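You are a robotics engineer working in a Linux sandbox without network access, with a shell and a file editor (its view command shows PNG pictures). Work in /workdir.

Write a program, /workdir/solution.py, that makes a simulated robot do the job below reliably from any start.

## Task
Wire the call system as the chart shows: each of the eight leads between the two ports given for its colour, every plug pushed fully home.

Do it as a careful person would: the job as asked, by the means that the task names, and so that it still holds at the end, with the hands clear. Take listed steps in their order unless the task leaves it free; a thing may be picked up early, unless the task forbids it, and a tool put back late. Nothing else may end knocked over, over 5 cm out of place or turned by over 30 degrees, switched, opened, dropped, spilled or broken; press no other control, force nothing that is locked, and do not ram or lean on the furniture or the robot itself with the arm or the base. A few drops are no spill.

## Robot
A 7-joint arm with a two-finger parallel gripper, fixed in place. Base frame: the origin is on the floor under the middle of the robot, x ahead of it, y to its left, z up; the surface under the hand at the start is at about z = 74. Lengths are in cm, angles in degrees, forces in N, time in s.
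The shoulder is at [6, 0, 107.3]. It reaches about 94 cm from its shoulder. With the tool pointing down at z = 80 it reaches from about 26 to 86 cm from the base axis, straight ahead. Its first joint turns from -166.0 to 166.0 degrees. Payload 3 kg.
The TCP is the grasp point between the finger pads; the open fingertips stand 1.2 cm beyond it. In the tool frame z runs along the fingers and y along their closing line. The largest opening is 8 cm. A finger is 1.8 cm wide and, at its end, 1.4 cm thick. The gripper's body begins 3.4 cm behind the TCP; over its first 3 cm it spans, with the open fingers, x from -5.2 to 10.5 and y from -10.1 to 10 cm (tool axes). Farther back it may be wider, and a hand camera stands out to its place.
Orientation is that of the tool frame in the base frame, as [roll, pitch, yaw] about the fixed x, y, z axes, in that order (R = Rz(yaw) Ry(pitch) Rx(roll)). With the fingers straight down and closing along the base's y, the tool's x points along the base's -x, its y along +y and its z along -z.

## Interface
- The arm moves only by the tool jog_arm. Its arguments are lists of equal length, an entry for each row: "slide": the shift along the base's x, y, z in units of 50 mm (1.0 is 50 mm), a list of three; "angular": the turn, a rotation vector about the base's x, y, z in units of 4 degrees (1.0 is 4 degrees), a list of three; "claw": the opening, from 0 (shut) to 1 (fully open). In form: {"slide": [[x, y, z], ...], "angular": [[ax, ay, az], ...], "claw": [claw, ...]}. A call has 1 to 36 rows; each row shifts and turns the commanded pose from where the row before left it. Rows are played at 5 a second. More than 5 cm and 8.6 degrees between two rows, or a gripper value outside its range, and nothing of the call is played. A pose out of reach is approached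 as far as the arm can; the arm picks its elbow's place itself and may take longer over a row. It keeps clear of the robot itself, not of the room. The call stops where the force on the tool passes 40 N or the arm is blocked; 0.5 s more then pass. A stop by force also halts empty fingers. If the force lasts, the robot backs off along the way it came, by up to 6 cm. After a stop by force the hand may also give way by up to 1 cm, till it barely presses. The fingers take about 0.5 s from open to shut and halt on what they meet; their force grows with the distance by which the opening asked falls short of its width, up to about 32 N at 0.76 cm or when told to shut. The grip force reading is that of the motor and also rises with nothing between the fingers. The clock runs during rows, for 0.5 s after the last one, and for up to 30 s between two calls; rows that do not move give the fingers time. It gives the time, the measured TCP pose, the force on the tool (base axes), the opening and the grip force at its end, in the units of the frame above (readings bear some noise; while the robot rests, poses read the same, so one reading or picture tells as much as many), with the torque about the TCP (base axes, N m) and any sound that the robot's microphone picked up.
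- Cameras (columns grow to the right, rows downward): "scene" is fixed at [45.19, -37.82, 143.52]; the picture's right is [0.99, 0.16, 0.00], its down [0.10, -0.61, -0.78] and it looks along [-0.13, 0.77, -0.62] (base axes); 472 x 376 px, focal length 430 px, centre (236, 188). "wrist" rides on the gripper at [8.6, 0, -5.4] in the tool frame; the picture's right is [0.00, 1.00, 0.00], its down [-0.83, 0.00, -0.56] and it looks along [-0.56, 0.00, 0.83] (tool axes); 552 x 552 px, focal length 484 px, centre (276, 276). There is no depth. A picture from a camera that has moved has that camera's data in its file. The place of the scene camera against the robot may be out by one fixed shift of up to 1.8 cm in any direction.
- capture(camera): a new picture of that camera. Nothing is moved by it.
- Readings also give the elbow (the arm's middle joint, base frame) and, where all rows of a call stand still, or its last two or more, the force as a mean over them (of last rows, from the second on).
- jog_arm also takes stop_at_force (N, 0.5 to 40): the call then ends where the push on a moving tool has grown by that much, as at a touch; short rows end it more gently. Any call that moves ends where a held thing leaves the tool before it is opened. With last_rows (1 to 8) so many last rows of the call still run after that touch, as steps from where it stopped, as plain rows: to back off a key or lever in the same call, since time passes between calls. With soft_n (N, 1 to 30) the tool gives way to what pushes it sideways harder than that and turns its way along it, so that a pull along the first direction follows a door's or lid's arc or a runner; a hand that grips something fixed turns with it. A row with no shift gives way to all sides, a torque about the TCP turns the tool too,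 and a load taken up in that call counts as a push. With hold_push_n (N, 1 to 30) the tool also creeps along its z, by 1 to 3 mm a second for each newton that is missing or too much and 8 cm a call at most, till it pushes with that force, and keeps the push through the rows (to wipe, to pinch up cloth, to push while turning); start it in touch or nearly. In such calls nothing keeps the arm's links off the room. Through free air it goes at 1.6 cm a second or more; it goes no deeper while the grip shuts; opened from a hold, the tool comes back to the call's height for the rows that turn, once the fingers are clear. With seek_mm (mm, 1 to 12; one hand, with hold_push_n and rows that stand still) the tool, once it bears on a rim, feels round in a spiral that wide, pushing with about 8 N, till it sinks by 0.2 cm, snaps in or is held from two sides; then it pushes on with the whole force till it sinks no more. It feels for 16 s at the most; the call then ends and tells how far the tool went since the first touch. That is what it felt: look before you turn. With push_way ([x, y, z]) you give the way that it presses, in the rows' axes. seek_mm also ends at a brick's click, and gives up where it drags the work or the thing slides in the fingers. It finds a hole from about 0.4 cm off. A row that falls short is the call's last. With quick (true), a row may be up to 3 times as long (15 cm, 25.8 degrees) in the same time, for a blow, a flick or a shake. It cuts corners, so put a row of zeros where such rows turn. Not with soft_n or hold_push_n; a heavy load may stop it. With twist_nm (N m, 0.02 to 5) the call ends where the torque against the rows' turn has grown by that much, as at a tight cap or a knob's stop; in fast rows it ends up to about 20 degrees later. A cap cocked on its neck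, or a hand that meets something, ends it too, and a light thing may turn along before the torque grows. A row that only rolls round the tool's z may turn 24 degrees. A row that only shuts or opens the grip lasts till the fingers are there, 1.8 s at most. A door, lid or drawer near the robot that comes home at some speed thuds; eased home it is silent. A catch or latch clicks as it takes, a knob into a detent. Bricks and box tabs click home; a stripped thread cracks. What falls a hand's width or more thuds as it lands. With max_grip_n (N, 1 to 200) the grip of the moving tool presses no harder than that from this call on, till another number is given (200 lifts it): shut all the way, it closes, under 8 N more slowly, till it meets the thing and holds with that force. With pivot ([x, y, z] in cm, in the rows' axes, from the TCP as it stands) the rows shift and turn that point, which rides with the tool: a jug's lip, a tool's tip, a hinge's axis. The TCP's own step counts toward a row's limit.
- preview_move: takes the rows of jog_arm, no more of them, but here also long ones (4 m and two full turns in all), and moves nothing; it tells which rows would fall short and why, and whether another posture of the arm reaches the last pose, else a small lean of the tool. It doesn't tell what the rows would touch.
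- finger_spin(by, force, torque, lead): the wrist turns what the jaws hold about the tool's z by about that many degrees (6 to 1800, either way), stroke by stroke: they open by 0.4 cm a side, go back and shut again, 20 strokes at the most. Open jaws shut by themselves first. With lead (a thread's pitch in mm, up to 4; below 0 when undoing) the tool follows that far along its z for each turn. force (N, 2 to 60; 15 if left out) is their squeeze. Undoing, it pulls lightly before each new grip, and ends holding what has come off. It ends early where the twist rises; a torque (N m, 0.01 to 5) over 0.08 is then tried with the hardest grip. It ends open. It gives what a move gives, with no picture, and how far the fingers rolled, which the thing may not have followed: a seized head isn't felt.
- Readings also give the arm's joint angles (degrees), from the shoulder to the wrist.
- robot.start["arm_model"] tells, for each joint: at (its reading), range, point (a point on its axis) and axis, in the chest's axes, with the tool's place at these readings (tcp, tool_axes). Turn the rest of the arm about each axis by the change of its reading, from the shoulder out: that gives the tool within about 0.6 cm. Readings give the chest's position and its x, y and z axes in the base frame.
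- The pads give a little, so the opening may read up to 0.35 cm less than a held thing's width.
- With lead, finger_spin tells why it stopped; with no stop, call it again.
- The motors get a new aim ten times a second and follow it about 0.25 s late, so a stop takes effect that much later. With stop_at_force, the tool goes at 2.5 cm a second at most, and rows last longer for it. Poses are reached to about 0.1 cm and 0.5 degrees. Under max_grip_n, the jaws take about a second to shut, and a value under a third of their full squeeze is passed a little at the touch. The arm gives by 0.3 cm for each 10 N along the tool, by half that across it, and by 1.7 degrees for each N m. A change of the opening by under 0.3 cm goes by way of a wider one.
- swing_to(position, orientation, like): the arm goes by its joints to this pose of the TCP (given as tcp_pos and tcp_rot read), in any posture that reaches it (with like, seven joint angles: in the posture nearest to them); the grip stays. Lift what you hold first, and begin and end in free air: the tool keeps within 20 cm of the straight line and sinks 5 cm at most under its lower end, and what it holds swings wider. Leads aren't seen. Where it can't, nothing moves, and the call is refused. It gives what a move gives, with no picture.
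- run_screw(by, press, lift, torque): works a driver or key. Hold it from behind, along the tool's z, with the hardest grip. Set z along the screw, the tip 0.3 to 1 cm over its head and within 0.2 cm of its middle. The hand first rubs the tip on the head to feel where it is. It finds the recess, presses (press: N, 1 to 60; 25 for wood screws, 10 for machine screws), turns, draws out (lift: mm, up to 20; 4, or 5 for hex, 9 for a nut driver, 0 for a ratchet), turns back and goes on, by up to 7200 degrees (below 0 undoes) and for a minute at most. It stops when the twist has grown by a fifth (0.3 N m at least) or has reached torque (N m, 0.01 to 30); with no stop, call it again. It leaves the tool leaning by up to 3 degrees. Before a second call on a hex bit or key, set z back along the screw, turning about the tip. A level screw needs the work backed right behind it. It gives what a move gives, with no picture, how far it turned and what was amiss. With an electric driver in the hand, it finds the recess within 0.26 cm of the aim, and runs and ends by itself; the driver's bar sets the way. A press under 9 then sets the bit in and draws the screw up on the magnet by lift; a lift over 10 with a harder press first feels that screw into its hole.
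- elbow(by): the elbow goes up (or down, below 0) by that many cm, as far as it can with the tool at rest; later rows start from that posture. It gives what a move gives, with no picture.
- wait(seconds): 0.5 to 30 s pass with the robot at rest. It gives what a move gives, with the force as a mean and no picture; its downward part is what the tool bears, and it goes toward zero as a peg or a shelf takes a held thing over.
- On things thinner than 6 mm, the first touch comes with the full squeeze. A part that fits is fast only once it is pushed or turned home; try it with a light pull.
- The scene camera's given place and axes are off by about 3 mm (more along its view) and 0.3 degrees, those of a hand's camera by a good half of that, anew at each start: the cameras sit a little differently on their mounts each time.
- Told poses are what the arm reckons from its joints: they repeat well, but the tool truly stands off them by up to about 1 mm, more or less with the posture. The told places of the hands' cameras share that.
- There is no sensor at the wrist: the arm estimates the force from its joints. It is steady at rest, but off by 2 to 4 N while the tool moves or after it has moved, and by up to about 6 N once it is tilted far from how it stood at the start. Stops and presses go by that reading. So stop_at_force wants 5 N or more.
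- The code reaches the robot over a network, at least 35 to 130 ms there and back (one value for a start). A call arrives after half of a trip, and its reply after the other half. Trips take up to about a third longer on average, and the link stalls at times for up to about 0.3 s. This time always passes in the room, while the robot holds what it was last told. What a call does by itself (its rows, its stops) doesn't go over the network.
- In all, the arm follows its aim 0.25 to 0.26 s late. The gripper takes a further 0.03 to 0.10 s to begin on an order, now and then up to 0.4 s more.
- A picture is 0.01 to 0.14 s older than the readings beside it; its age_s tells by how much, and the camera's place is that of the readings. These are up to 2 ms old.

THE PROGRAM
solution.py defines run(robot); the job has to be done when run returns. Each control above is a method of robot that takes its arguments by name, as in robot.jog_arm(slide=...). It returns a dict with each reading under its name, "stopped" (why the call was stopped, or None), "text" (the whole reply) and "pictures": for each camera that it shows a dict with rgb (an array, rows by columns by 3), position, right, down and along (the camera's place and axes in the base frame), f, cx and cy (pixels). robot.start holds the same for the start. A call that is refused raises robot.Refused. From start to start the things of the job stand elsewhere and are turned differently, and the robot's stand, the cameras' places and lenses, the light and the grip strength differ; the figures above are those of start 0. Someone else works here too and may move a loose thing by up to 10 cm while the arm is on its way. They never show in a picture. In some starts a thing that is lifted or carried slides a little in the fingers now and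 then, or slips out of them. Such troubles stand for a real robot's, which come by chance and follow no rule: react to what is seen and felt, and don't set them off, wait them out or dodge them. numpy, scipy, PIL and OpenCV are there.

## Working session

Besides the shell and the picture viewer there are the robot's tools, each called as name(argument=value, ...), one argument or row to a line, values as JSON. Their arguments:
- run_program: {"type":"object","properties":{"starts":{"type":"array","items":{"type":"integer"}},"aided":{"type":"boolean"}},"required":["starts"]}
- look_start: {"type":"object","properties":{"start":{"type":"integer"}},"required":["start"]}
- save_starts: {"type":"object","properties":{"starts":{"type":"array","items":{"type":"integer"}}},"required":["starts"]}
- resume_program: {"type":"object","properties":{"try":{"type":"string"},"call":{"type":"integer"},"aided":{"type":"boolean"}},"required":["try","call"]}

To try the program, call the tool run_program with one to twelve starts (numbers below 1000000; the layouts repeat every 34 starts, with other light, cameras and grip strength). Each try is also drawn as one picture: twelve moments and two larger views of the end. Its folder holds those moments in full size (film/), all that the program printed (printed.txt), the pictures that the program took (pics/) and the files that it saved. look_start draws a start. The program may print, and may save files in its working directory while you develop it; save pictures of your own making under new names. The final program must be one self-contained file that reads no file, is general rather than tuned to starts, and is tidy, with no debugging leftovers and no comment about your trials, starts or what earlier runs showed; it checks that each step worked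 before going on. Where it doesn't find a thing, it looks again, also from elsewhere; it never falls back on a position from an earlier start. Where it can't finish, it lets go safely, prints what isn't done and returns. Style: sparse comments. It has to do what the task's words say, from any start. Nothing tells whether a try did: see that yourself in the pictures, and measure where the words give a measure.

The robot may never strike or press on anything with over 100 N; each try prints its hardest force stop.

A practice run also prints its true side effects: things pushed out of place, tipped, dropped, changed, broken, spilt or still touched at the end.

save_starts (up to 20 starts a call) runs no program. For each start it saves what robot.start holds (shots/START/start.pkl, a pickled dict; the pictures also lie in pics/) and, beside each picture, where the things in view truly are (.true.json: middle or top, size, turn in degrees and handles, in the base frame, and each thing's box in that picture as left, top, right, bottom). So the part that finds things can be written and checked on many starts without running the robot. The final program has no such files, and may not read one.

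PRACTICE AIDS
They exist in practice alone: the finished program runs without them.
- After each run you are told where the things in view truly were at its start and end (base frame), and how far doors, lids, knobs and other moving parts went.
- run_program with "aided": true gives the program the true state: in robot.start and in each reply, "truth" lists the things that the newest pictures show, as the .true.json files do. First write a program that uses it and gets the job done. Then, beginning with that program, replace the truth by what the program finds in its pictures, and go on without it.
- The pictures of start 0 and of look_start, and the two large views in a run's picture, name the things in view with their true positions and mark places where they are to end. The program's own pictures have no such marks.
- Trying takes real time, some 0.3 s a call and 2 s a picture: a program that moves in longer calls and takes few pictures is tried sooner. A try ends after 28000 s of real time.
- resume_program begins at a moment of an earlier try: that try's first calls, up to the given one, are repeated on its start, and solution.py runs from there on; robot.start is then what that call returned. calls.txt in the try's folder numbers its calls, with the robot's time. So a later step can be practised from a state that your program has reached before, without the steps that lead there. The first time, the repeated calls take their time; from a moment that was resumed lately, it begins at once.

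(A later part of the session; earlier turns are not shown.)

```bash
cd /workdir && ls && wc -l src/*.py && cat src/p4_job.py
```

```text
ba.py
ba2.py
build.py
cal.pkl
coarse.py
exp.py
exp_lift.py
exp_press.py
geo.py
keep_dev.py
lib0.py
lr.py
mkexp.py
mont.py
obs.pkl
obs2.pkl
pics
plugs.pkl
ports.py
rough.pkl
runs
seq.py
shots
sl.py
sol.py
solution.py
src
src_v1
src_v2
src_v3
src_v4
st1.py
st2.py
start0
t1.py
t10.py
t11.py
t12.py
t13.py
t14.py
t15.py
t16.py
t17.py
t18.py
t19.py
t2.py
t20.py
t21.py
t22.py
t3.py
t4.py
t5.py
t6.py
t7.py
t8.py
t9.py
v
vg.py
   43 src/dev.py
  109 src/p0_base.py
  126 src/p1_rack.py
  278 src/p2_see.py
  251 src/p3_arm.py
  563 src/p4_job.py
 1370 total
# ---------------------------------------------------------------- the job

TRAVEL, CLEAR = 10.0, 21.0
MOST_TRIES = 24
# Something to do with the plug that was seen at guess; blocker is the port to free when such moves lead nowhere.
Move = namedtuple('Move', 'cost action is_tow guess blocker')


class Unfinished(Exception):
    pass


def seat(colour, port):
    return Plug(colour, [-kind_of(colour).length / 2, PORTS[port][1], PORT_Z, 0, 0, 0])


def best_order(plugs):
    """The order of the leads in which the finished loops come to lie on the fewest loose plugs."""
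    colours, t = ['blue', 'yellow', 'orange', 'red', 'pink', 'purple', 'green', 'white'], np.linspace(0, 1, 60)
    harm = 0.1 * np.tri(len(colours))
    for (i, colour), (j, other) in permutations(enumerate(colours), 2):
        a, b = (PORTS[port][1] for port in CHART[colour])
        depth = np.sqrt((CABLE / 2 - 2.3) ** 2 - ((a - b) / 2) ** 2)
        loop = np.c_[-4 - depth * np.sin(np.pi * t) ** 0.9, a + (b - a) * t * t * (3 - 2 * t)]
        for plug in plugs[other]:
            harm[i, j] += ramp(np.linalg.norm(loop - plug.pos[:2], axis=1).min(), 3.5, 1.5) * (1 + ramp(plug.pos[0], -12, -6))
    orders = np.array(list(permutations(range(len(colours)))))
    totals = sum(harm[first, later] for first, later in combinations(orders.T, 2))
    return [colours[i] for i in orders[totals.argmin()]]


class Job:
    def __init__(self, robot):
        self.robot, self.arm = robot, Arm(robot)
        self.mount, self.table = np.zeros(6), np.ones(3)
        self.seated, self.last_seen, self.wide, self.mirages, self.order = {}, {}, [], [], list(COLOURS)
        self.planner = Planner(self.arm, self.seated)
        # For each lead: all its tries, its tries and tows since it last got further, and where it was laid down.
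        self.tries, self.setbacks, self.tows = (dict.fromkeys(COLOURS, 0) for _ in range(3))
        self.spots, self.lifted = {colour: [] for colour in COLOURS}, set()

    # -------- looking

    def stand(self, pos, yaw=0.0, tilt=0.0, pivot=None):
        """The pose with the TCP at pos. Where the arm's reach wants another lean, it is turned about the pivot."""
        pivot = np.array(pos if pivot is None else pivot, float)

        def leaning(lean):
            axes = turn(yaw, lean)
            x, y, z = pivot + axes @ turn(yaw, tilt).T @ (pos - pivot)
            pose = Pose(np.array([x, y, max(z, TRAVEL - 0.5)]), axes)
            return abs(lean - tilt) + 10 * self.arm.cramp(pose) + 500 * (not self.arm.reaches(pose)), pose

        return min(map(leaning, [tilt, *range(-22, 31, 2)]), key=lambda rated: rated[0])[1]

    def viewpoint(self, place, camera, yaw, tilt):
        """The pose for a picture of a place with the camera at this point."""
        return self.stand(camera - turn(yaw, tilt) @ FLIP @ CAMERA_AT, yaw, tilt, (np.array(place) + camera) / 2)

    def straighten(self, swing=False):
        arm = self.arm
        if swing or arm.contorted():
            arm.move(shifted(arm.pose(), max(CLEAR - arm.pose().pos[2], 0) * UP))
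            arm.straighten(self.stand([-20, np.clip(arm.pose().pos[1], -35, 35), CLEAR + 6]))
        else:
            arm.straighten()

    def photo_from(self, pose, rest=1, gap=8):
        if not self.arm.move(pose, gap=gap, rest=rest) and self.arm.frame is not BASE:
            self.straighten(swing=True)
            self.arm.move(pose, rest=rest)
        return self.arm.photo(settled=rest > 1)

    def sight(self, picture):
        sight = Sight(picture, self.arm.frame, self.mount, self.table)
        sight.label = sight.without([seat(colour, port) for port, colour in self.seated.items()])
        return sight

    def nearest_first(self, ys):
        return sorted(ys, reverse=bool(self.arm.pose().pos[1] > 0))

    def overview(self, y, x=-17.0):
        return self.photo_from(self.stand([x, y, 23], tilt=-10))

    def survey(self):
        arm = self.arm
        pictures = [self.robot.start['pictures']['scene']]
        for attempt in range(4):
            if attempt:
                pictures = self.look_round()
            _, frame = find_rack(pictures)
            if frame is None:
                continue
            arm.frame = frame
            arm.move(Pose(np.r_[arm.pose().pos[:2], max(arm.pose().pos[2], 23)], arm.pose().axes))
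            wide = [self.overview(y) for y in self.nearest_first([-36, -12, 12, 36])]
            score, frame = find_rack(wide)
            log('rack', score)  #DBG
            if score > 1.8 and self.measure_rack(frame, attempt):
                sights = [self.sight(picture) for picture in wide]
                for colour in COLOURS:
                    self.last_seen[colour] = self.plugs_in(sights, colour)
                return
        raise Unfinished('the rack was not found')

    def look_round(self):
        self.arm.frame = BASE
        return [self.photo_from(Pose(turn(yaw) @ [45, 0, 0] + (TABLE + 34) * UP, turn(yaw)))
                for yaw in self.nearest_first(range(-75, 76, 30))]

    def measure_rack(self, frame, attempt):
        arm = self.arm
        arm.frame = frame
        stands = [(-8, y, 13, 0) for y in self.nearest_first([(u0 + u1) / 2 for u0, u1, _, _ in UNITS])]
        side = np.sign(stands[-1][1])
        stands += [(-7, side * 6, 12, -side * 28), (-7, -side * 3, 12, side * 28)]
        close = [self.photo_from(self.stand([x, y + 0.7 * attempt, z - attempt], yaw), rest=3) for x, y, z, yaw in stands]
        fingers = [self.photo_from(self.stand([x, y, TRAVEL]), gap=4.8) for x, y in ((-20, 3), (-22, -1), (-19, -4))]
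        gap, pads = arm.reply['finger_gap'], find_pads(fingers)
        for reach in (1.8, 0.4):
            sightings = [(p, found) for p in close for found in [find_ports(View(p, frame, self.mount), reach)] if found]
            if len({name for _, found in sightings for name in found}) < 10:
                return False
            frame, self.mount, misfit = calibrate(frame, sightings, pads, gap)
        arm.frame, self.table = frame, table_colour(close)
        log('calibrated', frame.origin, frame.yaw, self.mount, misfit, pads is not None, arm.offset())  #DBG
        event('rig', frame.origin, frame.yaw, self.mount, self.table)  #DBG
        return misfit < 2

    def open_ports(self, colour):
        return [port for port in CHART[colour] if port not in self.seated]

    def plugs_in(self, sights, colour):
        """The loose plugs of a colour that the sights show, left one first."""
        heights = [0.6, 1.5, 2.4] if len(sights) > 1 else [0.6]
        ys = [sight.pos[1] for sight in sights]
        span = np.clip([min(ys) - 24, max(ys) + 24], 1 - TABLE_END, TABLE_END)
        plugs = find_plugs(sights, colour, (TABLE_FRONT, -0.5), span, heights)
        plugs = [p for p in plugs if sum(np.linalg.norm(p.pos - place) < 1.5 for place in self.mirages) < 2]
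        return sorted(plugs[:len(self.open_ports(colour))], key=lambda p: -p.pos[1])

    def find(self, colour):
        """Looks where the lead was last seen, then along the whole table."""
        wanted, last = len(self.open_ports(colour)), self.last_seen[colour]
        y = np.clip(np.mean([p.pos[1] for p in last] or [PORTS[port][1] for port in CHART[colour]]), -42, 42)
        self.wide, plugs = [], []
        self.straighten()
        along = sorted(range(-44, 45, 22), key=lambda u: abs(u - y))
        for u, x in [(y, -17), (y - 10, -23), (y + 10, -21)] + [(u, -23) for u in along]:
            self.wide.append(self.sight(self.overview(np.clip(u, -44, 44), x)))
            plugs = self.plugs_in(self.wide, colour)
            if len(plugs) == wanted and min(p.quality for p in plugs) > 0.65 or plugs and len(self.wide) >= 3:
                break
        self.last_seen[colour] = plugs or last
        log('find', colour, len(self.wide), [(p.pose[:4], p.quality) for p in plugs])  #DBG
        return plugs

    def look_at(self, place):
        x, y, _ = place
        side = 1 if self.arm.pose().pos[1] > y else -1
        stands = [self.viewpoint(place, [x - 10, y + s * 6, 15], -s * 14, 0) for s in (side, -side)]
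        stands.append(self.viewpoint(place, [x - 3.5, y, 16.5], 0, -8))
        return [self.sight(self.photo_from(pose)) for pose in stands]

    def inspect(self, guess):
        """Looks at a plug from three sides. Gives its pose, or None, and the sights."""
        sights = self.look_at(guess.pos)
        plugs = plugs_round(sights, guess.colour, guess.pos, 4)
        if guess.pos[2] == PORT_Z:
            plugs += [p for p in [fit_plug(sights, guess, np.array([1, 0.1, 0.1, 2, 2, 2]))] if p.quality > 0.4]
        if not plugs:
            log('not seen close')  #DBG
            self.mirages.append(guess.pos)
            return None, sights
        plug = max(plugs, key=lambda p: p.quality - 0.2 * np.linalg.norm(p.pos[:2] - guess.pos[:2]))
        log('inspect', plug.colour, plug.pose, plug.quality, truth_near(self, plug.colour, plug.pos))  #DBG
        event('inspect', plug.colour, plug.pose, plug.quality, list(self.seated.items()))  #DBG
        if plug.pos[2] < plug.kind.height / 2 + 0.15 and abs(plug.pitch) < 7:
            plug = Plug(plug.colour, [*plug.pos[:2], plug.kind.height / 2, plug.yaw, 0, plug.roll], plug.quality)
        return plug, sights

    def obstacles(self, sights, plug, middle):
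        """All that lies round a place, but for this plug, as balls."""
        balls = clutter(sights, middle, [plug])
        thick = balls[(balls[:, 3] > 0.33) & (np.linalg.norm(balls[:, :2] - middle[:2], axis=1) < 6), 4]
        others = [p for i, colour in enumerate(COLOURS) if np.sum(thick == i) > 60 and self.open_ports(colour)
                  for p in plugs_round(sights, colour, middle, 7) if np.linalg.norm(p.pos - plug.pos) > 0.9]
        balls = clutter(sights, middle, [plug] + [p for p in others if p.quality > 0.6]) if others else balls
        within = (abs((balls[:, :3] - plug.pos) @ plug.axes) < np.array(plug.kind[:3]) / 2).all(1)
        return np.concatenate([balls[~within]] + [p.shell() for p in others]
                              + [seat(colour, port).shell(2.6) for port, colour in self.seated.items()])

    def free_spot(self, colour, port, axes, heading, behind, height, depth):
        """The hand's pose that leaves a plug in the open; the plug is so far ahead of the hand, along that heading."""
        start, earlier = self.arm.pose().pos, self.spots[colour]
        x, y = np.meshgrid(np.arange(TABLE_FRONT, 0, 0.25), np.arange(-50, 50, 0.25), indexing='ij')
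        labels = np.array([s.sample(s.label, np.stack([x, y, 0 * x + 0.5], -1), HIDDEN, cv2.INTER_NEAREST) for s in self.wide])
        own = (labels == COLOURS.index(colour)).any(0)
        foreign = np.where((labels == HIDDEN).all(0), 0.25, (labels < EMPTY).any(0) & ~own)
        busy, ahead = blur(foreign + 0.5 * own, 7), behind * turn(heading)[:2, 0]
        cost = (15 * busy + 5 * np.roll(busy, (4 * ahead).round().astype(int), (0, 1)) + 0.03 * abs(x + 12)
                + 0.015 * abs(y - PORTS[port][1]) + 0.02 * abs(y - start[1])
                + sum(1.5 * np.exp(-((x - u) ** 2 + (y - v) ** 2) / 25) for u, v, _ in earlier))
        anchors = [seat(colour, name).at(-2.6) for name in CHART[colour] if name in self.seated]
        cost += 0.25 * np.clip(x + depth + 3 * len(anchors), 0, None)
        cost += sum(0.3 * np.clip(7 - (y - anchor[1]) * np.sign(heading), 0, None) for anchor in anchors)
        if start[2] < 5:
            # Dragged low, the fingers should pull rather than push, and not catch a lead, least of all a plugged one.
            fixed = np.isin(labels, [COLOURS.index(c) for c in self.seated.values()]).any(0)
            traps = blur(foreign + fixed * np.where(own, 0.7, 2.5), 2)
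            way = np.stack([x, y]) - (ahead + start[:2])[:, None, None]
            origin = (start[:2] - [x[0, 0], y[0, 0]])[:, None, None]
            crossed = np.mean([map_coordinates(traps, 4 * (origin + t * way), order=0) for t in np.linspace(0.2, 1.1, 25)], 0)
            cost += (crossed + 0.03) * np.hypot(*way) + 0.2 * np.clip(way[0] + 2 + behind / 2, 0, None)
        cost[(x < ahead[0] - 29) | (x > -8)] = np.inf
        x, y, cost = x[::4, ::4].ravel(), y[::4, ::4].ravel(), cost[::4, ::4].ravel()
        for i in np.argsort(cost)[:np.isfinite(cost).sum()]:
            pose = Pose(np.r_[[x[i], y[i]] - ahead, height], axes)
            if (all(np.linalg.norm(pose.pos - a) + behind < CABLE - 6 for a in anchors) and self.arm.reaches(pose, 3)
                    and self.arm.cramp(shifted(pose, back=4)) < 1 and self.planner.allows(shifted(pose, [1, 0, 0]), 3)):
                log('spot', x[i], y[i], 'hand', pose.pos, angles(axes), cost[i])  #DBG
                return pose
        return Pose(np.r_[start[:2], height], self.arm.pose().axes)

    # -------- handling

    def leans(self, port):
        """Leans of the hand with which it can reach into this port."""
        at = np.array([-1.2, PORTS[port][1], PORT_Z + 1])
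        least = next((lean for lean in range(6, 25, 2) if self.arm.reaches(Pose(at, turn(0, lean)), 1.2)), 24)
        return [least, least + 7, least + 14]

    def let_go(self, gap):
        """Opens the fingers and rises, toward the rack, so that a loop round them goes slack and falls off."""
        arm = self.arm
        arm.grip(gap)
        for attempt in range(6):
            clear = shifted(arm.pose(), back=np.clip(TRAVEL - arm.pose().pos[2], 0, 2.8))
            x, y, z = clear.pos
            ahead = np.clip(-7 - x, 0, 7)
            if arm.feel(clear, *(self.stand([x + ahead, y, h], *angles(clear.axes)) for h in (min(z + 7, CLEAR), CLEAR)), force=8):
                return
            if not arm.reply['stopped'] and arm.pose().pos[2] > 7:
                return self.straighten(swing=True)
            pull = arm.frame.axes.T @ arm.reply['contact_force']
            log('SNAG', arm.pose().pos, pull)  #DBG
            arm.photo()  #DBG
            if arm.pose().pos[2] > 7:
                arm.feel(shifted(arm.pose(), np.clip(0.5 * pull, -3, 3) * [1, 1, 0]), gap=(0.3, 3)[attempt % 2])

    def take(self, hold, least, most, force=200):
        """Goes to a hold and shuts the fingers. True if what they have is as thick as expected."""
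        arm = self.arm
        above, held = shifted(hold.entry, back=4.5), -1
        if (arm.move(self.stand(above.pos, *angles(above.axes)), above, gap=0.3, rest=2)
< truncated lines 322-356 >
..., length + 5)
                hold = self.planner.pinch(plug, line, seen, self.obstacles(sights, plug, middle), middle)
                log_pinch(plug, hold, line, seen, middle)  #DBG
                best = hold if hold.cost < best.cost else best
        return best

    def tow(self, plug, hold, port):
        """Draws a plug into the open by its cable, and gives its new place."""
        if not self.take(hold, 0.2, 0.8, force=7.5):
            return plug.pos
        self.tows[plug.colour] += 1
        (heading, behind), (yaw, tilt) = hold.detail, angles(hold.pose.axes)
        self.arm.feel(shifted(self.arm.pose(), 0.8 * UP - 0.8 * turn(heading)[:, 0] * (abs(heading) < 90)))
        return self.lay_down(plug.colour, port, wrap(yaw - heading), tilt, behind, lowest(hold.pose.axes) + 0.15, 2.8)

    def lift_out(self, colour, port, lean):
        """Lifts a whole lead out from among the others by the held plug, and lowers it on top of them in a loop."""
        middle = np.mean([PORTS[name][1] for name in CHART[colour]])
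        side = np.sign(middle - PORTS[port][1])
        way = [(-12, 0, 30), (-14, 7, CABLE + 13), (-14, 7, CABLE + 1), (-23, 4, 27), (-24, -2, 14)]
        self.arm.feel(*(self.stand([x, middle + side * y, z], 0, lean) for x, y, z in way), force=9)
        log('LIFTED', self.arm.pose().pos)  #DBG
        self.lifted.add(colour)
        self.last_seen[colour] = []

    def pull_out(self, colour, port):
        """Takes a plug out of its port again and lays it well back. True if that was done."""
        arm, plug, kind = self.arm, seat(colour, port), kind_of(colour)
        del self.seated[port]
        hold = self.planner.grip(plug, self.obstacles(self.look_at(plug.pos), plug, plug.pos), self.leans(port))
        log('PULL OUT', port)  #DBG
        log_grip(plug, hold)  #DBG
        if hold.cost > 2 or not self.take(hold, kind.width - 0.17, kind.width + 0.1):
            self.seated[port] = colour
            return False
        arm.feel(shifted(arm.pose(), [-kind.tip - 1.5, 0, 0]), force=35, step=0.3)
        log('pulled', arm.heard('pop'), arm.pose().pos, arm.reply['finger_gap'])  #DBG
        arm.heard('pop')
        arm.feel(shifted(arm.pose(), [-4, 0, 2]), force=8)
        if len(self.open_ports(colour)) == 2:
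            self.lift_out(colour, port, hold.detail)
        height = hold.pose.pos[2] - PORT_Z + kind.height / 2 + 0.3
        place = self.lay_down(colour, port, 0, hold.detail, 0.5, height, kind.width + 1.1, depth=18)
        self.last_seen[colour].append(Plug(colour, [*place, 0, 0, 0]))
        self.order.sort(key=lambda other: other == colour)
        return True

    def push_home(self, home, kind):
        """With the tip before its port, feels for the hole and pushes till the plug snaps in."""
        arm = self.arm
        arm.heard('snap')
        arm.jog([np.zeros(6)] * 4, hold_push_n=16, seek_mm=4, push_way=arm.frame.axes[:, 0].tolist())
        arm.take_stock()
        snapped = arm.heard('snap')
        log('insert', snapped, home.pos - arm.pose().pos, (arm.reply['stopped'] or '')[18:50])  #DBG
        for _ in range(2):
            if not snapped and home.pos[0] - arm.pose().pos[0] < kind.tip - 0.1:
                arm.move(shifted(arm.aim_in_frame(), [0.5, 0, 0]), step=0.25, rest=1)
                snapped = arm.heard('snap')
                log('  push', snapped, home.pos - arm.pose().pos, arm.reply['contact_force'])  #DBG
        arm.take_stock()
        return snapped

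    def way_out(self, plug, hold, balls):
        """Poses that draw a held plug from under what lies on its nose, and off the rack."""
        length, width, height, tip, _ = plug.kind
        nose, aside = length / 2 + tip, (hold.entry.pos - hold.hover.pos) @ plug.axes[:, 1]
        x, y, z = ((balls[:, :3] - plug.pos) @ plug.axes).T
        over = x[(x > 0) & (x < nose) & (abs(y - aside) < width / 2 + 0.2) & (z > height / 2 - 0.2)]
        back = max(nose + 0.5 - over.min() if len(over) > 10 else 0, plug.at(nose)[0] + 1, 0)
        drawn = shifted(self.arm.pose(), -back * turn(plug.yaw)[:, 0])
        return drawn, shifted(drawn, aside * plug.axes[:, 1] + 1.2 * UP)

    def flatten(self, plug, hold):
        """Turns flat a plug that the fingers have caught by two corners, by pressing it on the table in a light grip."""
        arm = self.arm
        log('diagonal', arm.reply['finger_gap'])  #DBG
        arm.grip(hold.gap)
        arm.feel(shifted(hold.pose, 0.4 * UP))
        arm.grip(0, force=3)
        log('light', arm.reply['finger_gap'])  #DBG
        arm.feel(shifted(hold.pose, -0.3 * UP), force=9, step=0.15, rest=1)
        log('pressed', arm.reply['finger_gap'], arm.pose().pos - hold.pose.pos, arm.reply['contact_force'])  #DBG
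        arm.grip(0)
        log('flattened', arm.reply['finger_gap'])  #DBG
        return Plug(plug.colour, [*plug.pos[:2], max(plug.pos[2] - 0.3, plug.kind.height / 2), plug.yaw, plug.pitch, 0])

    def carry(self, way, home, kind, all_the_way):
        """Lifts a plug over the other leads to its port's lane, or on to the port; after a snag, by a lower way."""
        arm, (x, y, _) = self.arm, way[-1].pos
        lifted = Pose(np.array([x - 1.5, y, min(7 + 0.25 * abs(home.pos[1] - y), 13.5)]), way[-1].axes)
        lifted = shifted(lifted, [arm.cramp(lifted), 0, 0])
        across = Pose(np.array([np.clip(lifted.pos[0], -13, -8), home.pos[1], max(lifted.pos[2], 8)]), home.axes)
        ready = shifted(home, [-kind.tip - 1.5, 0, 1])
        approach = [shifted(home, [-4.5, 0, 3.5]), ready] if all_the_way else []
        if arm.feel(*way, lifted, across, *approach, rest=2, force=10):
            return True
        if not all_the_way or arm.reply['finger_gap'] < kind.width - 0.25:
            return False
        (x, y, _), axes = arm.pose()
        low = shifted(home, [-6, 0, 1.3])
        log('LOW WAY')  #DBG
        return arm.feel(Pose(np.array([min(x, low.pos[0]), y, low.pos[2]]), axes), low, ready, rest=2, force=10)

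    def plug_in(self, plug, hold, port, balls):
        """Takes a plug to its port. If it doesn't go in, gives the place where it was left."""
        arm, kind, lean = self.arm, plug.kind, hold.detail
        if not self.take(hold, kind.height - 0.17, kind.width + (0.3 if kind.outline[1] else 0.1)):
            return plug.pos
        if arm.reply['finger_gap'] > kind.width + 0.06:
            plug = self.flatten(plug, hold)
        # The fingers turn the plug into line and centre it. One that isn't flat is only laid down before its port.
        (pos, axes), thickness = arm.pose(), arm.reply['finger_gap']
        held, flat = (plug.pos - pos) @ axes * [1, 0, 1], -0.17 < thickness - kind.width < 0.1
        home = Pose(seat(plug.colour, port).pos - turn(0, lean) @ held, turn(0, lean))
        carried = thickness > 0.8 and self.carry(self.way_out(plug, hold, balls), home, kind, flat)
        arm.photo()  #DBG
        log_held(self, plug.colour, held)  #DBG
        if arm.reply['finger_gap'] < (kind.width if flat else kind.height) - 0.25:
            log('LOST')  #DBG
            self.let_go(hold.gap)
            return arm.pose().pos
        if carried and flat:
            arm.move(shifted(home, [-kind.tip - 0.8, 0, 0]), shifted(home, [-kind.tip - 0.5, 0, 0]), step=1, rest=1)
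            if self.push_home(home, kind):
                self.seated[port] = plug.colour
                log('SEATED', port, len(self.seated))  #DBG
                self.let_go(kind.width + 1.1)
                return None
            arm.photo()  #DBG
            clear = shifted(arm.pose(), [-kind.tip - 1.5, 0, 0])
            arm.move(clear, shifted(clear, [-2, 0, 3.5]), step=0.8)
        height = home.pos[2] - PORT_Z + kind.height / 2 + (0.3 if flat else 1.6)
        return self.lay_down(plug.colour, port, 0, lean, 0.5, height, kind.width + 1.1)

    def pair_up(self, colour, plugs):
        """The plugs with their ports, in the order in which to take them."""
        ports = self.open_ports(colour)
        if len(plugs) < len(ports):
            nearest = [(p, min(ports, key=lambda port: abs(PORTS[port][1] - p.pos[1]))) for p in plugs]
            return nearest + [(seat(colour, port), port) for port in ports]

        def risk(pair):
            """The other plug should stay well off the rack, and not get the cable hung or carried over it."""
            (plug, port), other = pair, next((p for p in plugs if p is not pair[0]), pair[0])
            y = PORTS[port][1]
            beyond = (y - other.pos[1]) * np.sign(other.pos[1] - plug.pos[1])
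            return other.pos[0] + 0.06 * abs(y - plug.pos[1]) + 2 * ramp(beyond, -4, -2) + 3 * ramp(beyond, 0, 4)

        return sorted(zip(plugs, ports), key=risk)

    def blocker(self, plug, balls):
        """The port to free for a hemmed-in plug: its twin's at first, later that of the lead which holds it down."""
        near = balls[np.linalg.norm(balls[:, :2] - plug.pos[:2], axis=1) < 2.2, 4]
        blame = {colour: np.sum(near == i) for i, colour in enumerate(COLOURS)}
        blame[plug.colour] = 30 if plug.colour in self.lifted and plug.pos[0] < -6 else np.inf
        return max((port for port, colour in self.seated.items() if blame[colour] >= 30), default=None,
                   key=lambda port: (blame[self.seated[port]], -abs(PORTS[port][1] - plug.pos[1])))

    def options(self, colour):
        """What may be done with the loose plugs of a lead."""
        found, moves = [], []
        for guess, port in self.pair_up(colour, self.find(colour)):
            plug, sights = self.inspect(guess)
            if plug is None or any(np.linalg.norm(plug.pos - other.pos) < 0.9 for other, *_ in found):
                continue
            balls = self.obstacles(sights, plug, plug.pos)
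            hold = self.planner.grip(plug, balls, self.leans(port))
            log_grip(plug, hold)  #DBG
            # A plug near the rack is hard to get away once its twin is in.
            delay = sum(ramp(other.pos[0], -6, -4) for other, *_ in found)
            found.append((plug, port, sights, delay))
            action = partial(self.plug_in, plug, hold, port, balls)
            moves.append(Move(hold.cost + delay, action, False, guess, self.blocker(plug, balls)))
            if hold.cost < 0.8:
                break
        for (plug, port, sights, delay), direct in zip(found, list(moves)):
            if min(move.cost for move in moves) > 1.0:
                hold = self.plan_tow(plug, sights)
                cost = hold.cost + delay + 0.3 + 0.25 * self.tows[colour]
                moves.append(direct._replace(cost=cost, action=partial(self.tow, plug, hold, port), is_tow=True))
        return moves

    def advance(self, colour):
        """Tries to seat one more plug of this lead, or else to get one into the open. False if nothing was tried."""
        limit = 1.2 + 0.4 * self.setbacks[colour]
        self.tries[colour] += 1
        self.setbacks[colour] += 1
        twin = next((port for port in CHART[colour] if port in self.seated), None)
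        move = min(self.options(colour), key=lambda move: move.cost, default=Move(np.inf, None, True, None, twin))
        towed_enough = move.is_tow and self.tows[colour] >= (2 if move.blocker == twin else 3)
        if move.blocker and (towed_enough or move.cost > limit and self.setbacks[colour] > 2):
            if self.pull_out(self.seated[move.blocker], move.blocker):
                self.setbacks[colour] = 1
            self.tows[colour] = 0
        elif move.cost > limit:
            return False
        else:
            place = move.action()
            others = [p for p in self.last_seen[colour] if p is not move.guess]
            self.last_seen[colour] = others + ([] if place is None else [Plug(colour, [*place, 0, 0, 0])])
            if place is None:
                self.tows[colour] = self.setbacks[colour] = 0
        if self.arm.heard('pop'):
            self.check_seats(0.35)
        return True

    def check_seats(self, slack):
        """Looks at all plugs in their ports, and strikes off those that are out by more than slack. True if none is."""
        def fit(port, pictures):
            sights = [Sight(picture, self.arm.frame, self.mount, self.table) for picture in pictures]
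            home = seat(self.seated[port], port)
            plug = fit_plug(sights, home, np.array([1, 0.1, 0.01, 1, 1, 2]))
            log('seat', port, plug.pos - home.pos, plug.quality)  #DBG
            return plug.quality, home.pos[0] - plug.pos[0]

        self.straighten()
        count, fits = len(self.seated), {}
        for u0, u1, _, _ in UNITS:
            picture = self.photo_from(self.viewpoint([0, (u0 + u1) / 2, 0], [-8, (u0 + u1) / 2, 21], 0, -10))
            fits |= {port: fit(port, [picture]) for port in self.seated if u0 < PORTS[port][1] < u1}
        for port, (quality, out) in fits.items():
            if quality < 0.45 or out > slack:
                home = seat(self.seated[port], port)
                quality, out = fit(port, [self.photo_from(self.viewpoint(home.pos, home.pos + [-2, y, 13], 0, -10)) for y in (-3, 3)])
                if quality < 0.3:
                    log('UNSEATED', port)  #DBG
                    del self.seated[port]
                    self.last_seen[home.colour].append(home)
                elif out > slack:
                    self.pull_out(home.colour, port)
        return len(self.seated) == count

    def work(self):
        self.survey()
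        self.order = best_order(self.last_seen)
        self.wire()

    def wire(self):
        log('order', self.order)  #DBG
        for rounds_left in reversed(range(5)):
            while waiting := [c for c in self.order if self.open_ports(c) and self.tries[c] < MOST_TRIES]:
                for colour in waiting:
                    for _ in range(8):
                        if not (self.open_ports(colour) and self.advance(colour)):
                            break
            if self.check_seats(0.6 if rounds_left else np.inf):
                break
        for y in self.nearest_first([-30, 0, 30]):  #DBG
            self.overview(y)  #DBG

    def retire(self):
        """Sets down what the hand may still have, and takes it clear."""
        arm = self.arm
        if arm.frame is BASE:
            return
        if arm.gap == 0:
            x, y, _ = arm.pose().pos
            arm.feel(Pose(np.array([min(x, -7), y, 2.2]), arm.pose().axes), force=6)
        if arm.pose().pos[2] < TRAVEL - 1 or arm.gap == 0:
            self.let_go(3)
        arm.move(self.stand([-17, np.clip(arm.pose().pos[1], -35, 35), 25]))


def run(robot):
    job = Job(robot)
    try:
        job.work()
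    except Exception as trouble:
        log(traceback.format_exc())  #DBG
        print('Stopped:', trouble)
    job.retire()
    missing = [f'{colour} plug in {port}' for colour in CHART for port in job.open_ports(colour)]
    print('Not done: ' + ', '.join(missing) if missing else 'All eight leads are plugged in.')
```

```bash
cd /workdir && cat src/p0_base.py src/p3_arm.py && cat build.py mkexp.py exp.py
```

```text
"""Wires the call system: finds the rack, then picks up each plug and pushes it into its port.

Rack frame (cm): origin on the table under the middle of the port face, x into the rack, y to the left, z up.
"""
from collections import namedtuple
from functools import partial
from itertools import combinations, islice, permutations, product

import cv2
import numpy as np
from scipy.ndimage import map_coordinates, median_filter
from scipy.optimize import least_squares
from scipy.spatial.transform import Rotation

TABLE, TABLE_FRONT, TABLE_END = 74.0, -34.0, 55.0
# y from, y to, depth, height
UNITS = [(33.0, 42.5, 8, 6.2), (15.9, 29.6, 10, 7.0), (-9.8, 12.7, 11, 7.4), (-26.6, -13.0, 9, 6.0),
         (-42.5, -28.9, 10, 7.0)]
PORT_Z = 3.47
PORTS = {
    'sender SOUND': ('jack', 40.0), 'sender VIDEO': ('hdmi', 35.5),
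    'sound SCREEN': ('jack', 27.0), 'sound LINE': ('jack', 22.8), 'sound USB': ('usb', 18.6),
    'computer VIDEO': ('hdmi', 10.1), 'computer USB': ('usb', 5.8), 'computer SOUND': ('jack', 1.5),
    'computer NET': ('net', -2.8), 'computer POWER': ('dc', -7.1),
    'hub NET 1': ('net', -15.6), 'hub NET 2': ('net', -19.8), 'hub POWER': ('dc', -24.0),
    'power OUT 1': ('dc', -31.5), 'power OUT 2': ('dc', -35.7), 'power NET': ('net', -39.9),
}
CHART = {
    'white': ('sound USB', 'computer USB'), 'pink': ('sender SOUND', 'sound SCREEN'),
    'purple': ('sender VIDEO', 'computer VIDEO'), 'green': ('sound LINE', 'computer SOUND'),
    'red': ('computer POWER', 'power OUT 1'), 'blue': ('computer NET', 'hub NET 1'),
    'orange': ('hub POWER', 'power OUT 2'), 'yellow': ('hub NET 2', 'power NET'),
}
# Size of the plug's body, length of its metal tip, and the outline of the port (height 0: round).
Kind = namedtuple('Kind', 'length width height tip outline')
KINDS = {
    'jack': Kind(2.8, 1.11, 1.11, 1.4, (0.58, 0)), 'dc': Kind(2.8, 1.11, 1.11, 1.0, (0.76, 0)),
    'usb': Kind(2.8, 1.6, 1.2, 0.9, (1.42, 0.68)), 'hdmi': Kind(2.8, 1.96, 1.2, 0.9, (1.62, 0.66)),
    'net': Kind(2.8, 1.58, 1.2, 1.3, (1.4, 1.0)),
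}
BOOT, CABLE = 1.2, 38.0
# Hue and saturation, with the table taken as grey.
HUES = {'pink': (-24, 0.14), 'purple': (265, 0.22), 'green': (122, 0.24), 'red': (2, 0.48),
        'blue': (222, 0.35), 'orange': (25, 0.40), 'yellow': (50, 0.35)}
COLOURS = list(CHART)
CAMERA_AT, CAMERA_ALONG = (8.6, 0, -5.4), (-0.5621, 0, 0.8271)
UP = np.array([0.0, 0.0, 1.0])


def turn(yaw, pitch=0.0, roll=0.0):
    """Rotation in degrees; a positive pitch raises the x axis."""
    return Rotation.from_euler('xyz', [roll, -pitch, yaw], degrees=True).as_matrix()


def wrap(angle):
    return (angle + 180) % 360 - 180


def blur(image, sigma):
    return cv2.GaussianBlur(image, (0, 0), sigma)


def ramp(value, low, high):
    return np.clip((value - low) / (high - low), 0, 1)


def kind_of(colour):
    return KINDS[PORTS[CHART[colour][0]][0]]


class Frame:
    """The rack frame within the base frame."""

    def __init__(self, x, y, yaw, z=TABLE):
        self.origin, self.yaw, self.axes = np.array([x, y, z], float), yaw, turn(yaw)

    def to_base(self, point):
        return self.origin + self.axes @ point

    def from_base(self, point):
        return (np.asarray(point, float) - self.origin) @ self.axes


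BASE = Frame(0, 0, 0, 0)


class View:
    """A picture with its camera placed in a frame; mount is the camera's error (shift, turn)."""

    def __init__(self, picture, frame=BASE, mount=np.zeros(6)):
        axes = np.array([picture['right'], picture['down'], picture['along']], float).T
        self.pos = frame.from_base(np.array(picture['position']) + axes @ mount[:3])
        self.axes = frame.axes.T @ axes @ Rotation.from_rotvec(mount[3:], degrees=True).as_matrix()
        self.f, self.centre = picture['f'], np.array([picture['cx'], picture['cy']]) - 0.5
        self.rgb = picture['rgb']

    def depth(self, points):
        return (points - self.pos) @ self.axes[:, 2]

    def project(self, points):
        local = (points - self.pos) @ self.axes
        return self.centre + self.f * local[..., :2] / np.maximum(local[..., 2:], 0.05)

    def sample(self, image, points, outside=0.0, how=cv2.INTER_LINEAR):
        """The image's values at a 2-D array of points."""
        pixels = self.project(points).astype(np.float32)
        return cv2.remap(image, pixels[..., 0], pixels[..., 1], how, borderValue=(outside,) * 4)


# ---------------------------------------------------------------- the arm and its hand

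FLIP = np.diag([-1.0, 1.0, -1.0])
FINGERTIP, PAD, FINGER = 1.2, 0.9, 1.4
FLANGE, WRIST_OFFSET, STRETCH = 21.0, 8.8, 71.9
# A hand pose has its axes x ahead (away from the camera), y along the closing line and z up the fingers.
Pose = namedtuple('Pose', 'pos axes')


def angles(axes):
    """Yaw and lean of a hand."""
    return np.degrees([np.arctan2(axes[1, 0], axes[0, 0]), np.arcsin(axes[2, 0])])


def shifted(pose, shift=(0, 0, 0), back=0.0):
    """The pose moved by a shift, and drawn back along its fingers."""
    return Pose(pose.pos + shift + back * pose.axes[:, 2], pose.axes)


class Arm:
    def __init__(self, robot):
        self.robot, self.reply, self.frame = robot, robot.start, BASE
        self.shoulder = np.array(robot.start['chest position']) + robot.start['arm_model']['point'][0]
        self.wrist_range = robot.start['arm_model']['range'][-1]
        self.gap, self.offsets, self.sounds = robot.start['finger_gap'], [], set()
        self.take_stock()

    def told(self):
        return Pose(np.array(self.reply['tcp_pos'], float),
                    Rotation.from_euler('xyz', self.reply['tcp_rot'], degrees=True).as_matrix() @ FLIP)

    def take_stock(self):
        self.aim = self.told()

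    def offset(self):
        """How far the TCP, as the hand camera's place gives it, stands off its reading."""
        return np.mean(self.offsets, 0) if self.offsets else np.zeros(3)

    def aim_in_frame(self):
        return self.pose(self.aim)

    def pose(self, told=None):
        pos, axes = told or self.told()
        return Pose(self.frame.from_base(pos + self.offset()), self.frame.axes.T @ axes)

    def wrist(self, pose):
        """The wrist seen from the shoulder: how far out, how far up the fingers, and its twist."""
        axes = self.frame.axes @ pose.axes
        x, y, z = (self.frame.to_base(pose.pos) - self.shoulder + FLANGE * axes[:, 2]) @ axes
        return np.hypot(x, y) - WRIST_OFFSET, z, np.degrees(np.arctan2(y, x))

    def reaches(self, pose, margin=1.5):
        out, up, twist = self.wrist(pose)
        return (14 < np.hypot(out, up) < STRETCH - margin and abs(twist) < 135
                and self.wrist_range[0] + 10 < twist < self.wrist_range[1] - 10)

    def cramp(self, pose):
        """By how many cm a pose is too near the robot for a plain posture of the arm."""
        out, up, _ = self.wrist(pose)
        return max(23 - np.hypot(out, up), 0) + 0.7 * max(-up - out, 0)

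    def call(self, control, **arguments):
        reply = control(**arguments)
        self.sounds |= {sound for sound in ('snap', 'pop') if sound in str(reply.get('heard'))}
        return reply

    def jog(self, rows, **options):
        self.reply = self.call(self.robot.jog_arm, slide=[(r[:3] / 5).tolist() for r in rows],
                               angular=[(r[3:] / 4).tolist() for r in rows],
                               claw=[float(min(self.gap / 8, 1))] * len(rows), **options)
        log_move(self, options)  #DBG
        return not self.reply['stopped'] and 'out of reach' not in self.reply['text']

    def move(self, *poses, gap=None, step=3.5, rest=0, **options):
        """Goes through the poses at step cm a row. False if it was stopped on the way."""
        self.gap = self.gap if gap is None else gap
        rows = []
        for pose in poses:
            pos, axes = self.frame.to_base(pose.pos) - self.offset(), self.frame.axes @ pose.axes
            change = np.r_[pos - self.aim.pos, Rotation.from_matrix(axes @ self.aim.axes.T).as_rotvec(degrees=True)]
            count = int(max(np.linalg.norm(change[:3]) / step, np.linalg.norm(change[3:]) / 7)) + 1
            rows += [change / count] * count
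            self.aim = Pose(pos, axes)
        rows += [np.zeros(6)] * rest
        done = all(self.jog(rows[i:i + 36], **options) for i in range(0, len(rows), 36))
        if not done or rest > 1:
            self.take_stock()
        return done

    def feel(self, *poses, force=12, step=0.5, **options):
        """Moves slowly, and stops at a touch or a tug."""
        return self.move(*poses, step=step, stop_at_force=force, **options)

    def contorted(self):
        return max(abs(self.reply['joint angles'][i]) for i in (2, 4)) > 75

    def straighten(self, pose=None):
        """Raises the elbow, or swings to a pose in the arm's plain posture."""
        try:
            if pose is None:
                self.reply = self.call(self.robot.elbow, by=20)
            else:
                pos, axes = self.frame.to_base(pose.pos), self.frame.axes @ pose.axes
                like = [np.degrees(np.arctan2(*(pos - self.shoulder)[1::-1])), 0, 0, 120, 0, 60, self.wrist(pose)[2]]
                self.reply = self.call(self.robot.swing_to, position=pos.tolist(), like=[float(a) for a in like],
                                       orientation=Rotation.from_matrix(axes @ FLIP).as_euler('xyz', degrees=True).tolist())
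                log('SWING', self.reply['joint angles'])  #DBG
        except self.robot.Refused:
            return
        self.take_stock()

    def heard(self, sound):
        """Whether that sound was heard since it was last asked for."""
        heard, self.sounds = sound in self.sounds, self.sounds - {sound}
        return heard

    def grip(self, gap, force=200):
        """Opens or shuts the fingers where they are, and gives the opening reached."""
        self.gap = gap
        self.jog([np.zeros(6)] * 2, max_grip_n=force)
        return self.reply['finger_gap']

    def photo(self, settled=False):
        reply = self.call(self.robot.capture, camera='wrist')
        picture = reply['pictures']['wrist']
        if settled:
            pos, axes = self.told()
            self.offsets.append(np.array(picture['position']) - pos - axes @ FLIP @ CAMERA_AT)
        log_photo(reply)  #DBG
        return picture


def underside(gap):
    """Points on the lower side of the hand: body, the box ahead of it, camera and fingers."""
    def patch(xs, ys, z):
        return [(x, y, z) for x in np.linspace(*xs, 3) for y in np.linspace(*ys, int((ys[1] - ys[0]) / 1.5) + 2)]

    outer = gap / 2 + FINGER
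    return np.array(patch((-2.3, 2.3), (-10.2, 10.2), 3.4) + patch((2.3, 5.4), (-1.7, 1.7), 4.5)
                    + patch((-10.5, -2.3), (-2.5, 2.5), 4.7) + patch((-1, 1), (-outer, outer), -FINGERTIP)
                    + patch((-1.1, 1.1), (-outer - 1.3, outer + 1.3), 2.3))


def lowest(axes):
    """How far the fingertips reach below the TCP."""
    return FINGERTIP * axes[2, 2] + PAD * abs(axes[2, 0])


def hindrance(pose, gap, balls, swept=np.inf, margin=0.0):
    """Roughly the length of cable in the fingers' way; what is above the height swept gets pushed aside."""
    x, y, z = ((balls[:, :3] - pose.pos) @ pose.axes).T
    radius, y = balls[:, 3] + margin, abs(y)
    level = ramp(z + radius + FINGERTIP, 0.0, 0.25) * ramp(PAD + radius - abs(x), -0.2, 0.1)
    outer = gap / 2 + FINGER + 0.7 * np.clip(z - 0.7, 0, 1.8)
    under = level * ramp(y + radius - gap / 2, -0.15, 0.1) * ramp(outer + radius - y, -0.15, 0.1)
    between = level * ramp(gap / 2 + 0.8 - y, 0, 0.8)
    stays = 1 - 0.92 * ramp(balls[:, 2] - swept, -0.3, 0.1)
    solid = np.where(balls[:, 4] == SOLID, 30, 12 * (balls[:, 3] > 0.33) * stays)
    return np.sum(stays * np.maximum(0.6 * under, 2 * between) + solid * np.maximum(under, between)) / 45


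# ---------------------------------------------------------------- choosing a hold

# The shut fingers come down at entry, slide over to hover, open to gap, and sink to pose.
Hold = namedtuple('Hold', 'cost pose gap hover entry detail')
NO_HOLD = Hold(np.inf, *[None] * 5)


class Planner:
    def __init__(self, arm, seated):
        self.arm, self.seated, self.failures = arm, seated, []

    def allows(self, pose, gap):
        """Whether the hand gets there, and keeps off the units and their plugs on its way down."""
        points = pose.pos + underside(gap) @ pose.axes.T
        x, y, z = np.concatenate([points + back * pose.axes[:, 2] for back in (0, 2.5, 5)]).T
        boxes = [(-0.45, u0 - 1.2, u1 + 1.2, height + 0.3) for u0, u1, _, height in UNITS] + [(-1.3, -47, 47, 0.7)]
        boxes += [(-4.3, PORTS[name][1] - 1.5, PORTS[name][1] + 1.5, PORT_Z + 0.85) for name in self.seated]
        return self.arm.reaches(pose, 1.0) and not any(
            ((x > front) & (y > y0) & (y < y1) & (z < top)).any() for front, y0, y1, top in boxes)

    def way_in(self, hover, balls):
        """The cost and the pose of the best place near hover for the shut fingers to come down."""
        solid, best = balls[balls[:, 4] == SOLID], (np.inf, None)
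        cables = balls[(balls[:, 4] != SOLID) & (balls[:, 2] > hover.pos[2] - FINGERTIP - 0.4)]
        for reach, way in [(0, 0), *product(np.arange(0.7, 4.3, 0.7), range(0, 360, 30))]:
            if 0.08 * reach < best[0]:
                shift = reach * turn(way)[:, 0]
                entry = shifted(hover, shift)
                cost = (0.08 * reach + hindrance(entry, 0.3, cables, margin=0.2) + hindrance(entry, 0.3, solid)
                        + hindrance(shifted(hover, shift / 2), 0.3, solid))
                if cost < best[0] and self.allows(entry, 0.3):
                    best = (cost, entry)
        return best

    def choose(self, options, balls):
        """The best of the options: each has a cost, pose, gap, the height to slide in at, and a detail."""
        rated = []
        for cost, pose, gap, level, detail in options:
            near = balls[np.linalg.norm(balls[:, :2] - pose.pos[:2], axis=1) < gap / 2 + 3.5]
            cost += sum(0.7 * np.exp(-np.sum((pose.pos - place) ** 2)) for place in self.failures)
            cost += 0.1 * (self.arm.cramp(pose) + self.arm.cramp(shifted(pose, back=4.5)))
            rated.append((cost + hindrance(pose, gap, near, level), pose, gap, level, detail))
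        allowed = (option for option in sorted(rated, key=lambda option: option[0]) if self.allows(*option[1:3]))
        best = NO_HOLD
        for cost, pose, gap, level, detail in islice(allowed, 25):
            if cost < best.cost:
                hover = shifted(pose, back=(level + lowest(pose.axes) - pose.pos[2]) / pose.axes[2, 2])
                more, entry = self.way_in(hover, balls)
                best = Hold(cost + more, pose, gap, hover, entry, detail) if cost + more < best.cost else best
        return best

    def grip(self, plug, balls, leans):
        """A hold on a plug's sides. Its detail is the lean that the hand has once the plug is level."""
        kind, options = plug.kind, []
        roll = np.radians(plug.roll if kind.outline[1] else 0)
        width = max(kind.width * abs(np.cos(roll)) + kind.height * abs(np.sin(roll)) - 0.1, kind.width)
        level = plug.outlines()[0][:, 2].max() + 0.15
        skews = (0, 12, -12, 22, -22, 32, -32, np.clip(-wrap(plug.yaw), -32, 32))
        for lean, skew, along, high, room in product(leans, skews, (-0.35, 0.05, -0.75, -1.15), (0.28, 0.52), (0.5, 0.28, 0.8)):
            if -15 < lean + plug.pitch < 23 and (abs(skew) < 25 or along < 0):
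                cost = (0.012 * (lean - leans[0]) + (skew / 45) ** 2 + 0.5 * (along + 0.35) ** 2 + 0.4 * (high - 0.28)
                        + 0.5 * abs(room - 0.5) + 0.3 * np.sin(roll) ** 2)
                axes, middle = turn(plug.yaw + skew, lean + plug.pitch), plug.at(along)
                rise = max(middle[2] - kind.height / 2, 0) + high + lowest(axes) - middle[2]
                slant = np.radians(abs(skew))
                options.append((cost, Pose(middle + axes[:, 2] * rise / axes[2, 2], axes),
                                width / np.cos(slant) + 2 * PAD * np.tan(slant) + 2 * room, level, lean))
        return self.choose(options, balls)

    def pinch(self, plug, line, seen, balls, middle):
        """A hold on a plug's cable near middle. Its detail is the cable's heading and the length up to the plug."""
        apart = (balls[:, None, :3] - line) * [1, 1, 0.45]
        own = np.linalg.norm(apart, axis=2).min(1) < np.where(balls[:, 4] == COLOURS.index(plug.colour), 0.55, 0.15)
        options = []
        for i in range(len(line) - 2):
            if seen[:i + 3].mean() < 0.5 or seen[max(i - 1, 0):i + 2].min() < 0.3 or np.linalg.norm(line[i] - middle) > 4:
                continue
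            stretch = line[max(i - 2, 0):i + 3]
            heading = np.degrees(np.arctan2(*(stretch[0] - stretch[-1])[1::-1]))
            skews = (0, 20, -20, 40, -40, 55, -55, np.clip(-heading, -55, 55))
            levels = sorted({max(line[i, 2] - below, 0.08) for below in (1.4, 0.65)})
            for flip, skew, tilt, room, level in product((0, 180), skews, (0, 9, 18, -9), (0.5, 0.3), levels):
                cost = (0.035 * i + flip / 500 + (skew / 90) ** 2 + 0.008 * abs(tilt) + 0.5 - room + 0.5 * (1 - seen[i])
                        + 0.6 * (level - levels[0]))
                axes = turn(heading + flip + skew, tilt)
                rise = level + lowest(axes) - line[i, 2]
                pose = Pose(line[i] + axes[:, 2] * rise / axes[2, 2] + axes[:, 0] * tilt / 45, axes)
                gap = 2 * (abs((stretch - pose.pos) @ axes[:, 1]).max() + 0.25 + room)
                options.append((cost, pose, gap, line[i, 2] + 0.7, (heading, plug.kind.length / 2 + BOOT + i / 2)))
        return self.choose(options, np.r_[balls[~own], plug.shell(0)])
import sys,glob,re
dev = len(sys.argv)<2 or sys.argv[1]!='final'
out = sys.argv[2] if len(sys.argv)>2 else 'solution.py'
txt=''.join(open(f).read() for f in sorted(glob.glob('/workdir/src/p*.py')))
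if dev: txt+=open('/workdir/src/dev.py').read()
else: txt=''.join(l for l in txt.splitlines(True) if '#DBG' not in l).rstrip()+'\n'
open('/workdir/'+out,'w').write(txt)
# python3 mkexp.py RUN TIME [exp.py] : builds solution.py = dev build + restore() + experiment; prints the call to resume at
import sys,re,pickle,subprocess,numpy as np
run,t=sys.argv[1],float(sys.argv[2]); exp=sys.argv[3] if len(sys.argv)>3 else 'exp.py'
subprocess.run(['python3','build.py','dev','sol.py'])
from sol import CHART
ev=pickle.load(open('runs/%s/events.pkl'%run,'rb')); o,yaw,m,tb=[e for e in ev if e[0]=='rig'][-1][2]
seated={}; own={p:c for c in CHART for p in CHART[c]}
for l in open('runs/%s/log.txt'%run):
    w=l.split()
    if not w[0].isdigit(): continue
    if 'calibrated' in l: off=list(map(float,re.findall(r'\[([^\]]+)\]',l)[-1].split()))
    if float(w[0])<=t:
        if ' SEATED ' in l: p=' '.join(w[3:-1]); seated[p]=own[p]
        if ' UNSEATED ' in l: seated.pop(' '.join(w[3:]),None)
        if ' PULL OUT ' in l: seated.pop(' '.join(w[4:]),None)
call=[l.split() for l in open('runs/%s/calls.txt'%run) if float(l.split()[1])<=t][-1]
txt=open('sol.py').read()+f'''
def restore(robot):
    job = Job(robot); arm = job.arm
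    arm.frame, job.mount, job.table = Frame({o[0]}, {o[1]}, {yaw}, {o[2]}), np.array({m.tolist()}), np.array({tb.tolist()})
    arm.offsets = [np.array({off})]; job.seated.update({seated!r}); job.last_seen = {{c: [] for c in COLOURS}}
    event('rig', arm.frame.origin, arm.frame.yaw, job.mount, job.table)
    log('calibrated', arm.offset())
    for i, p in enumerate(job.seated): log('SEATED', p, i + 1)
    return job
def _run(robot): experiment(restore(robot))
'''+open(exp).read()
open('solution.py','w').write(txt); print(call,len(seated))
def experiment(job):
    job.wire()
```

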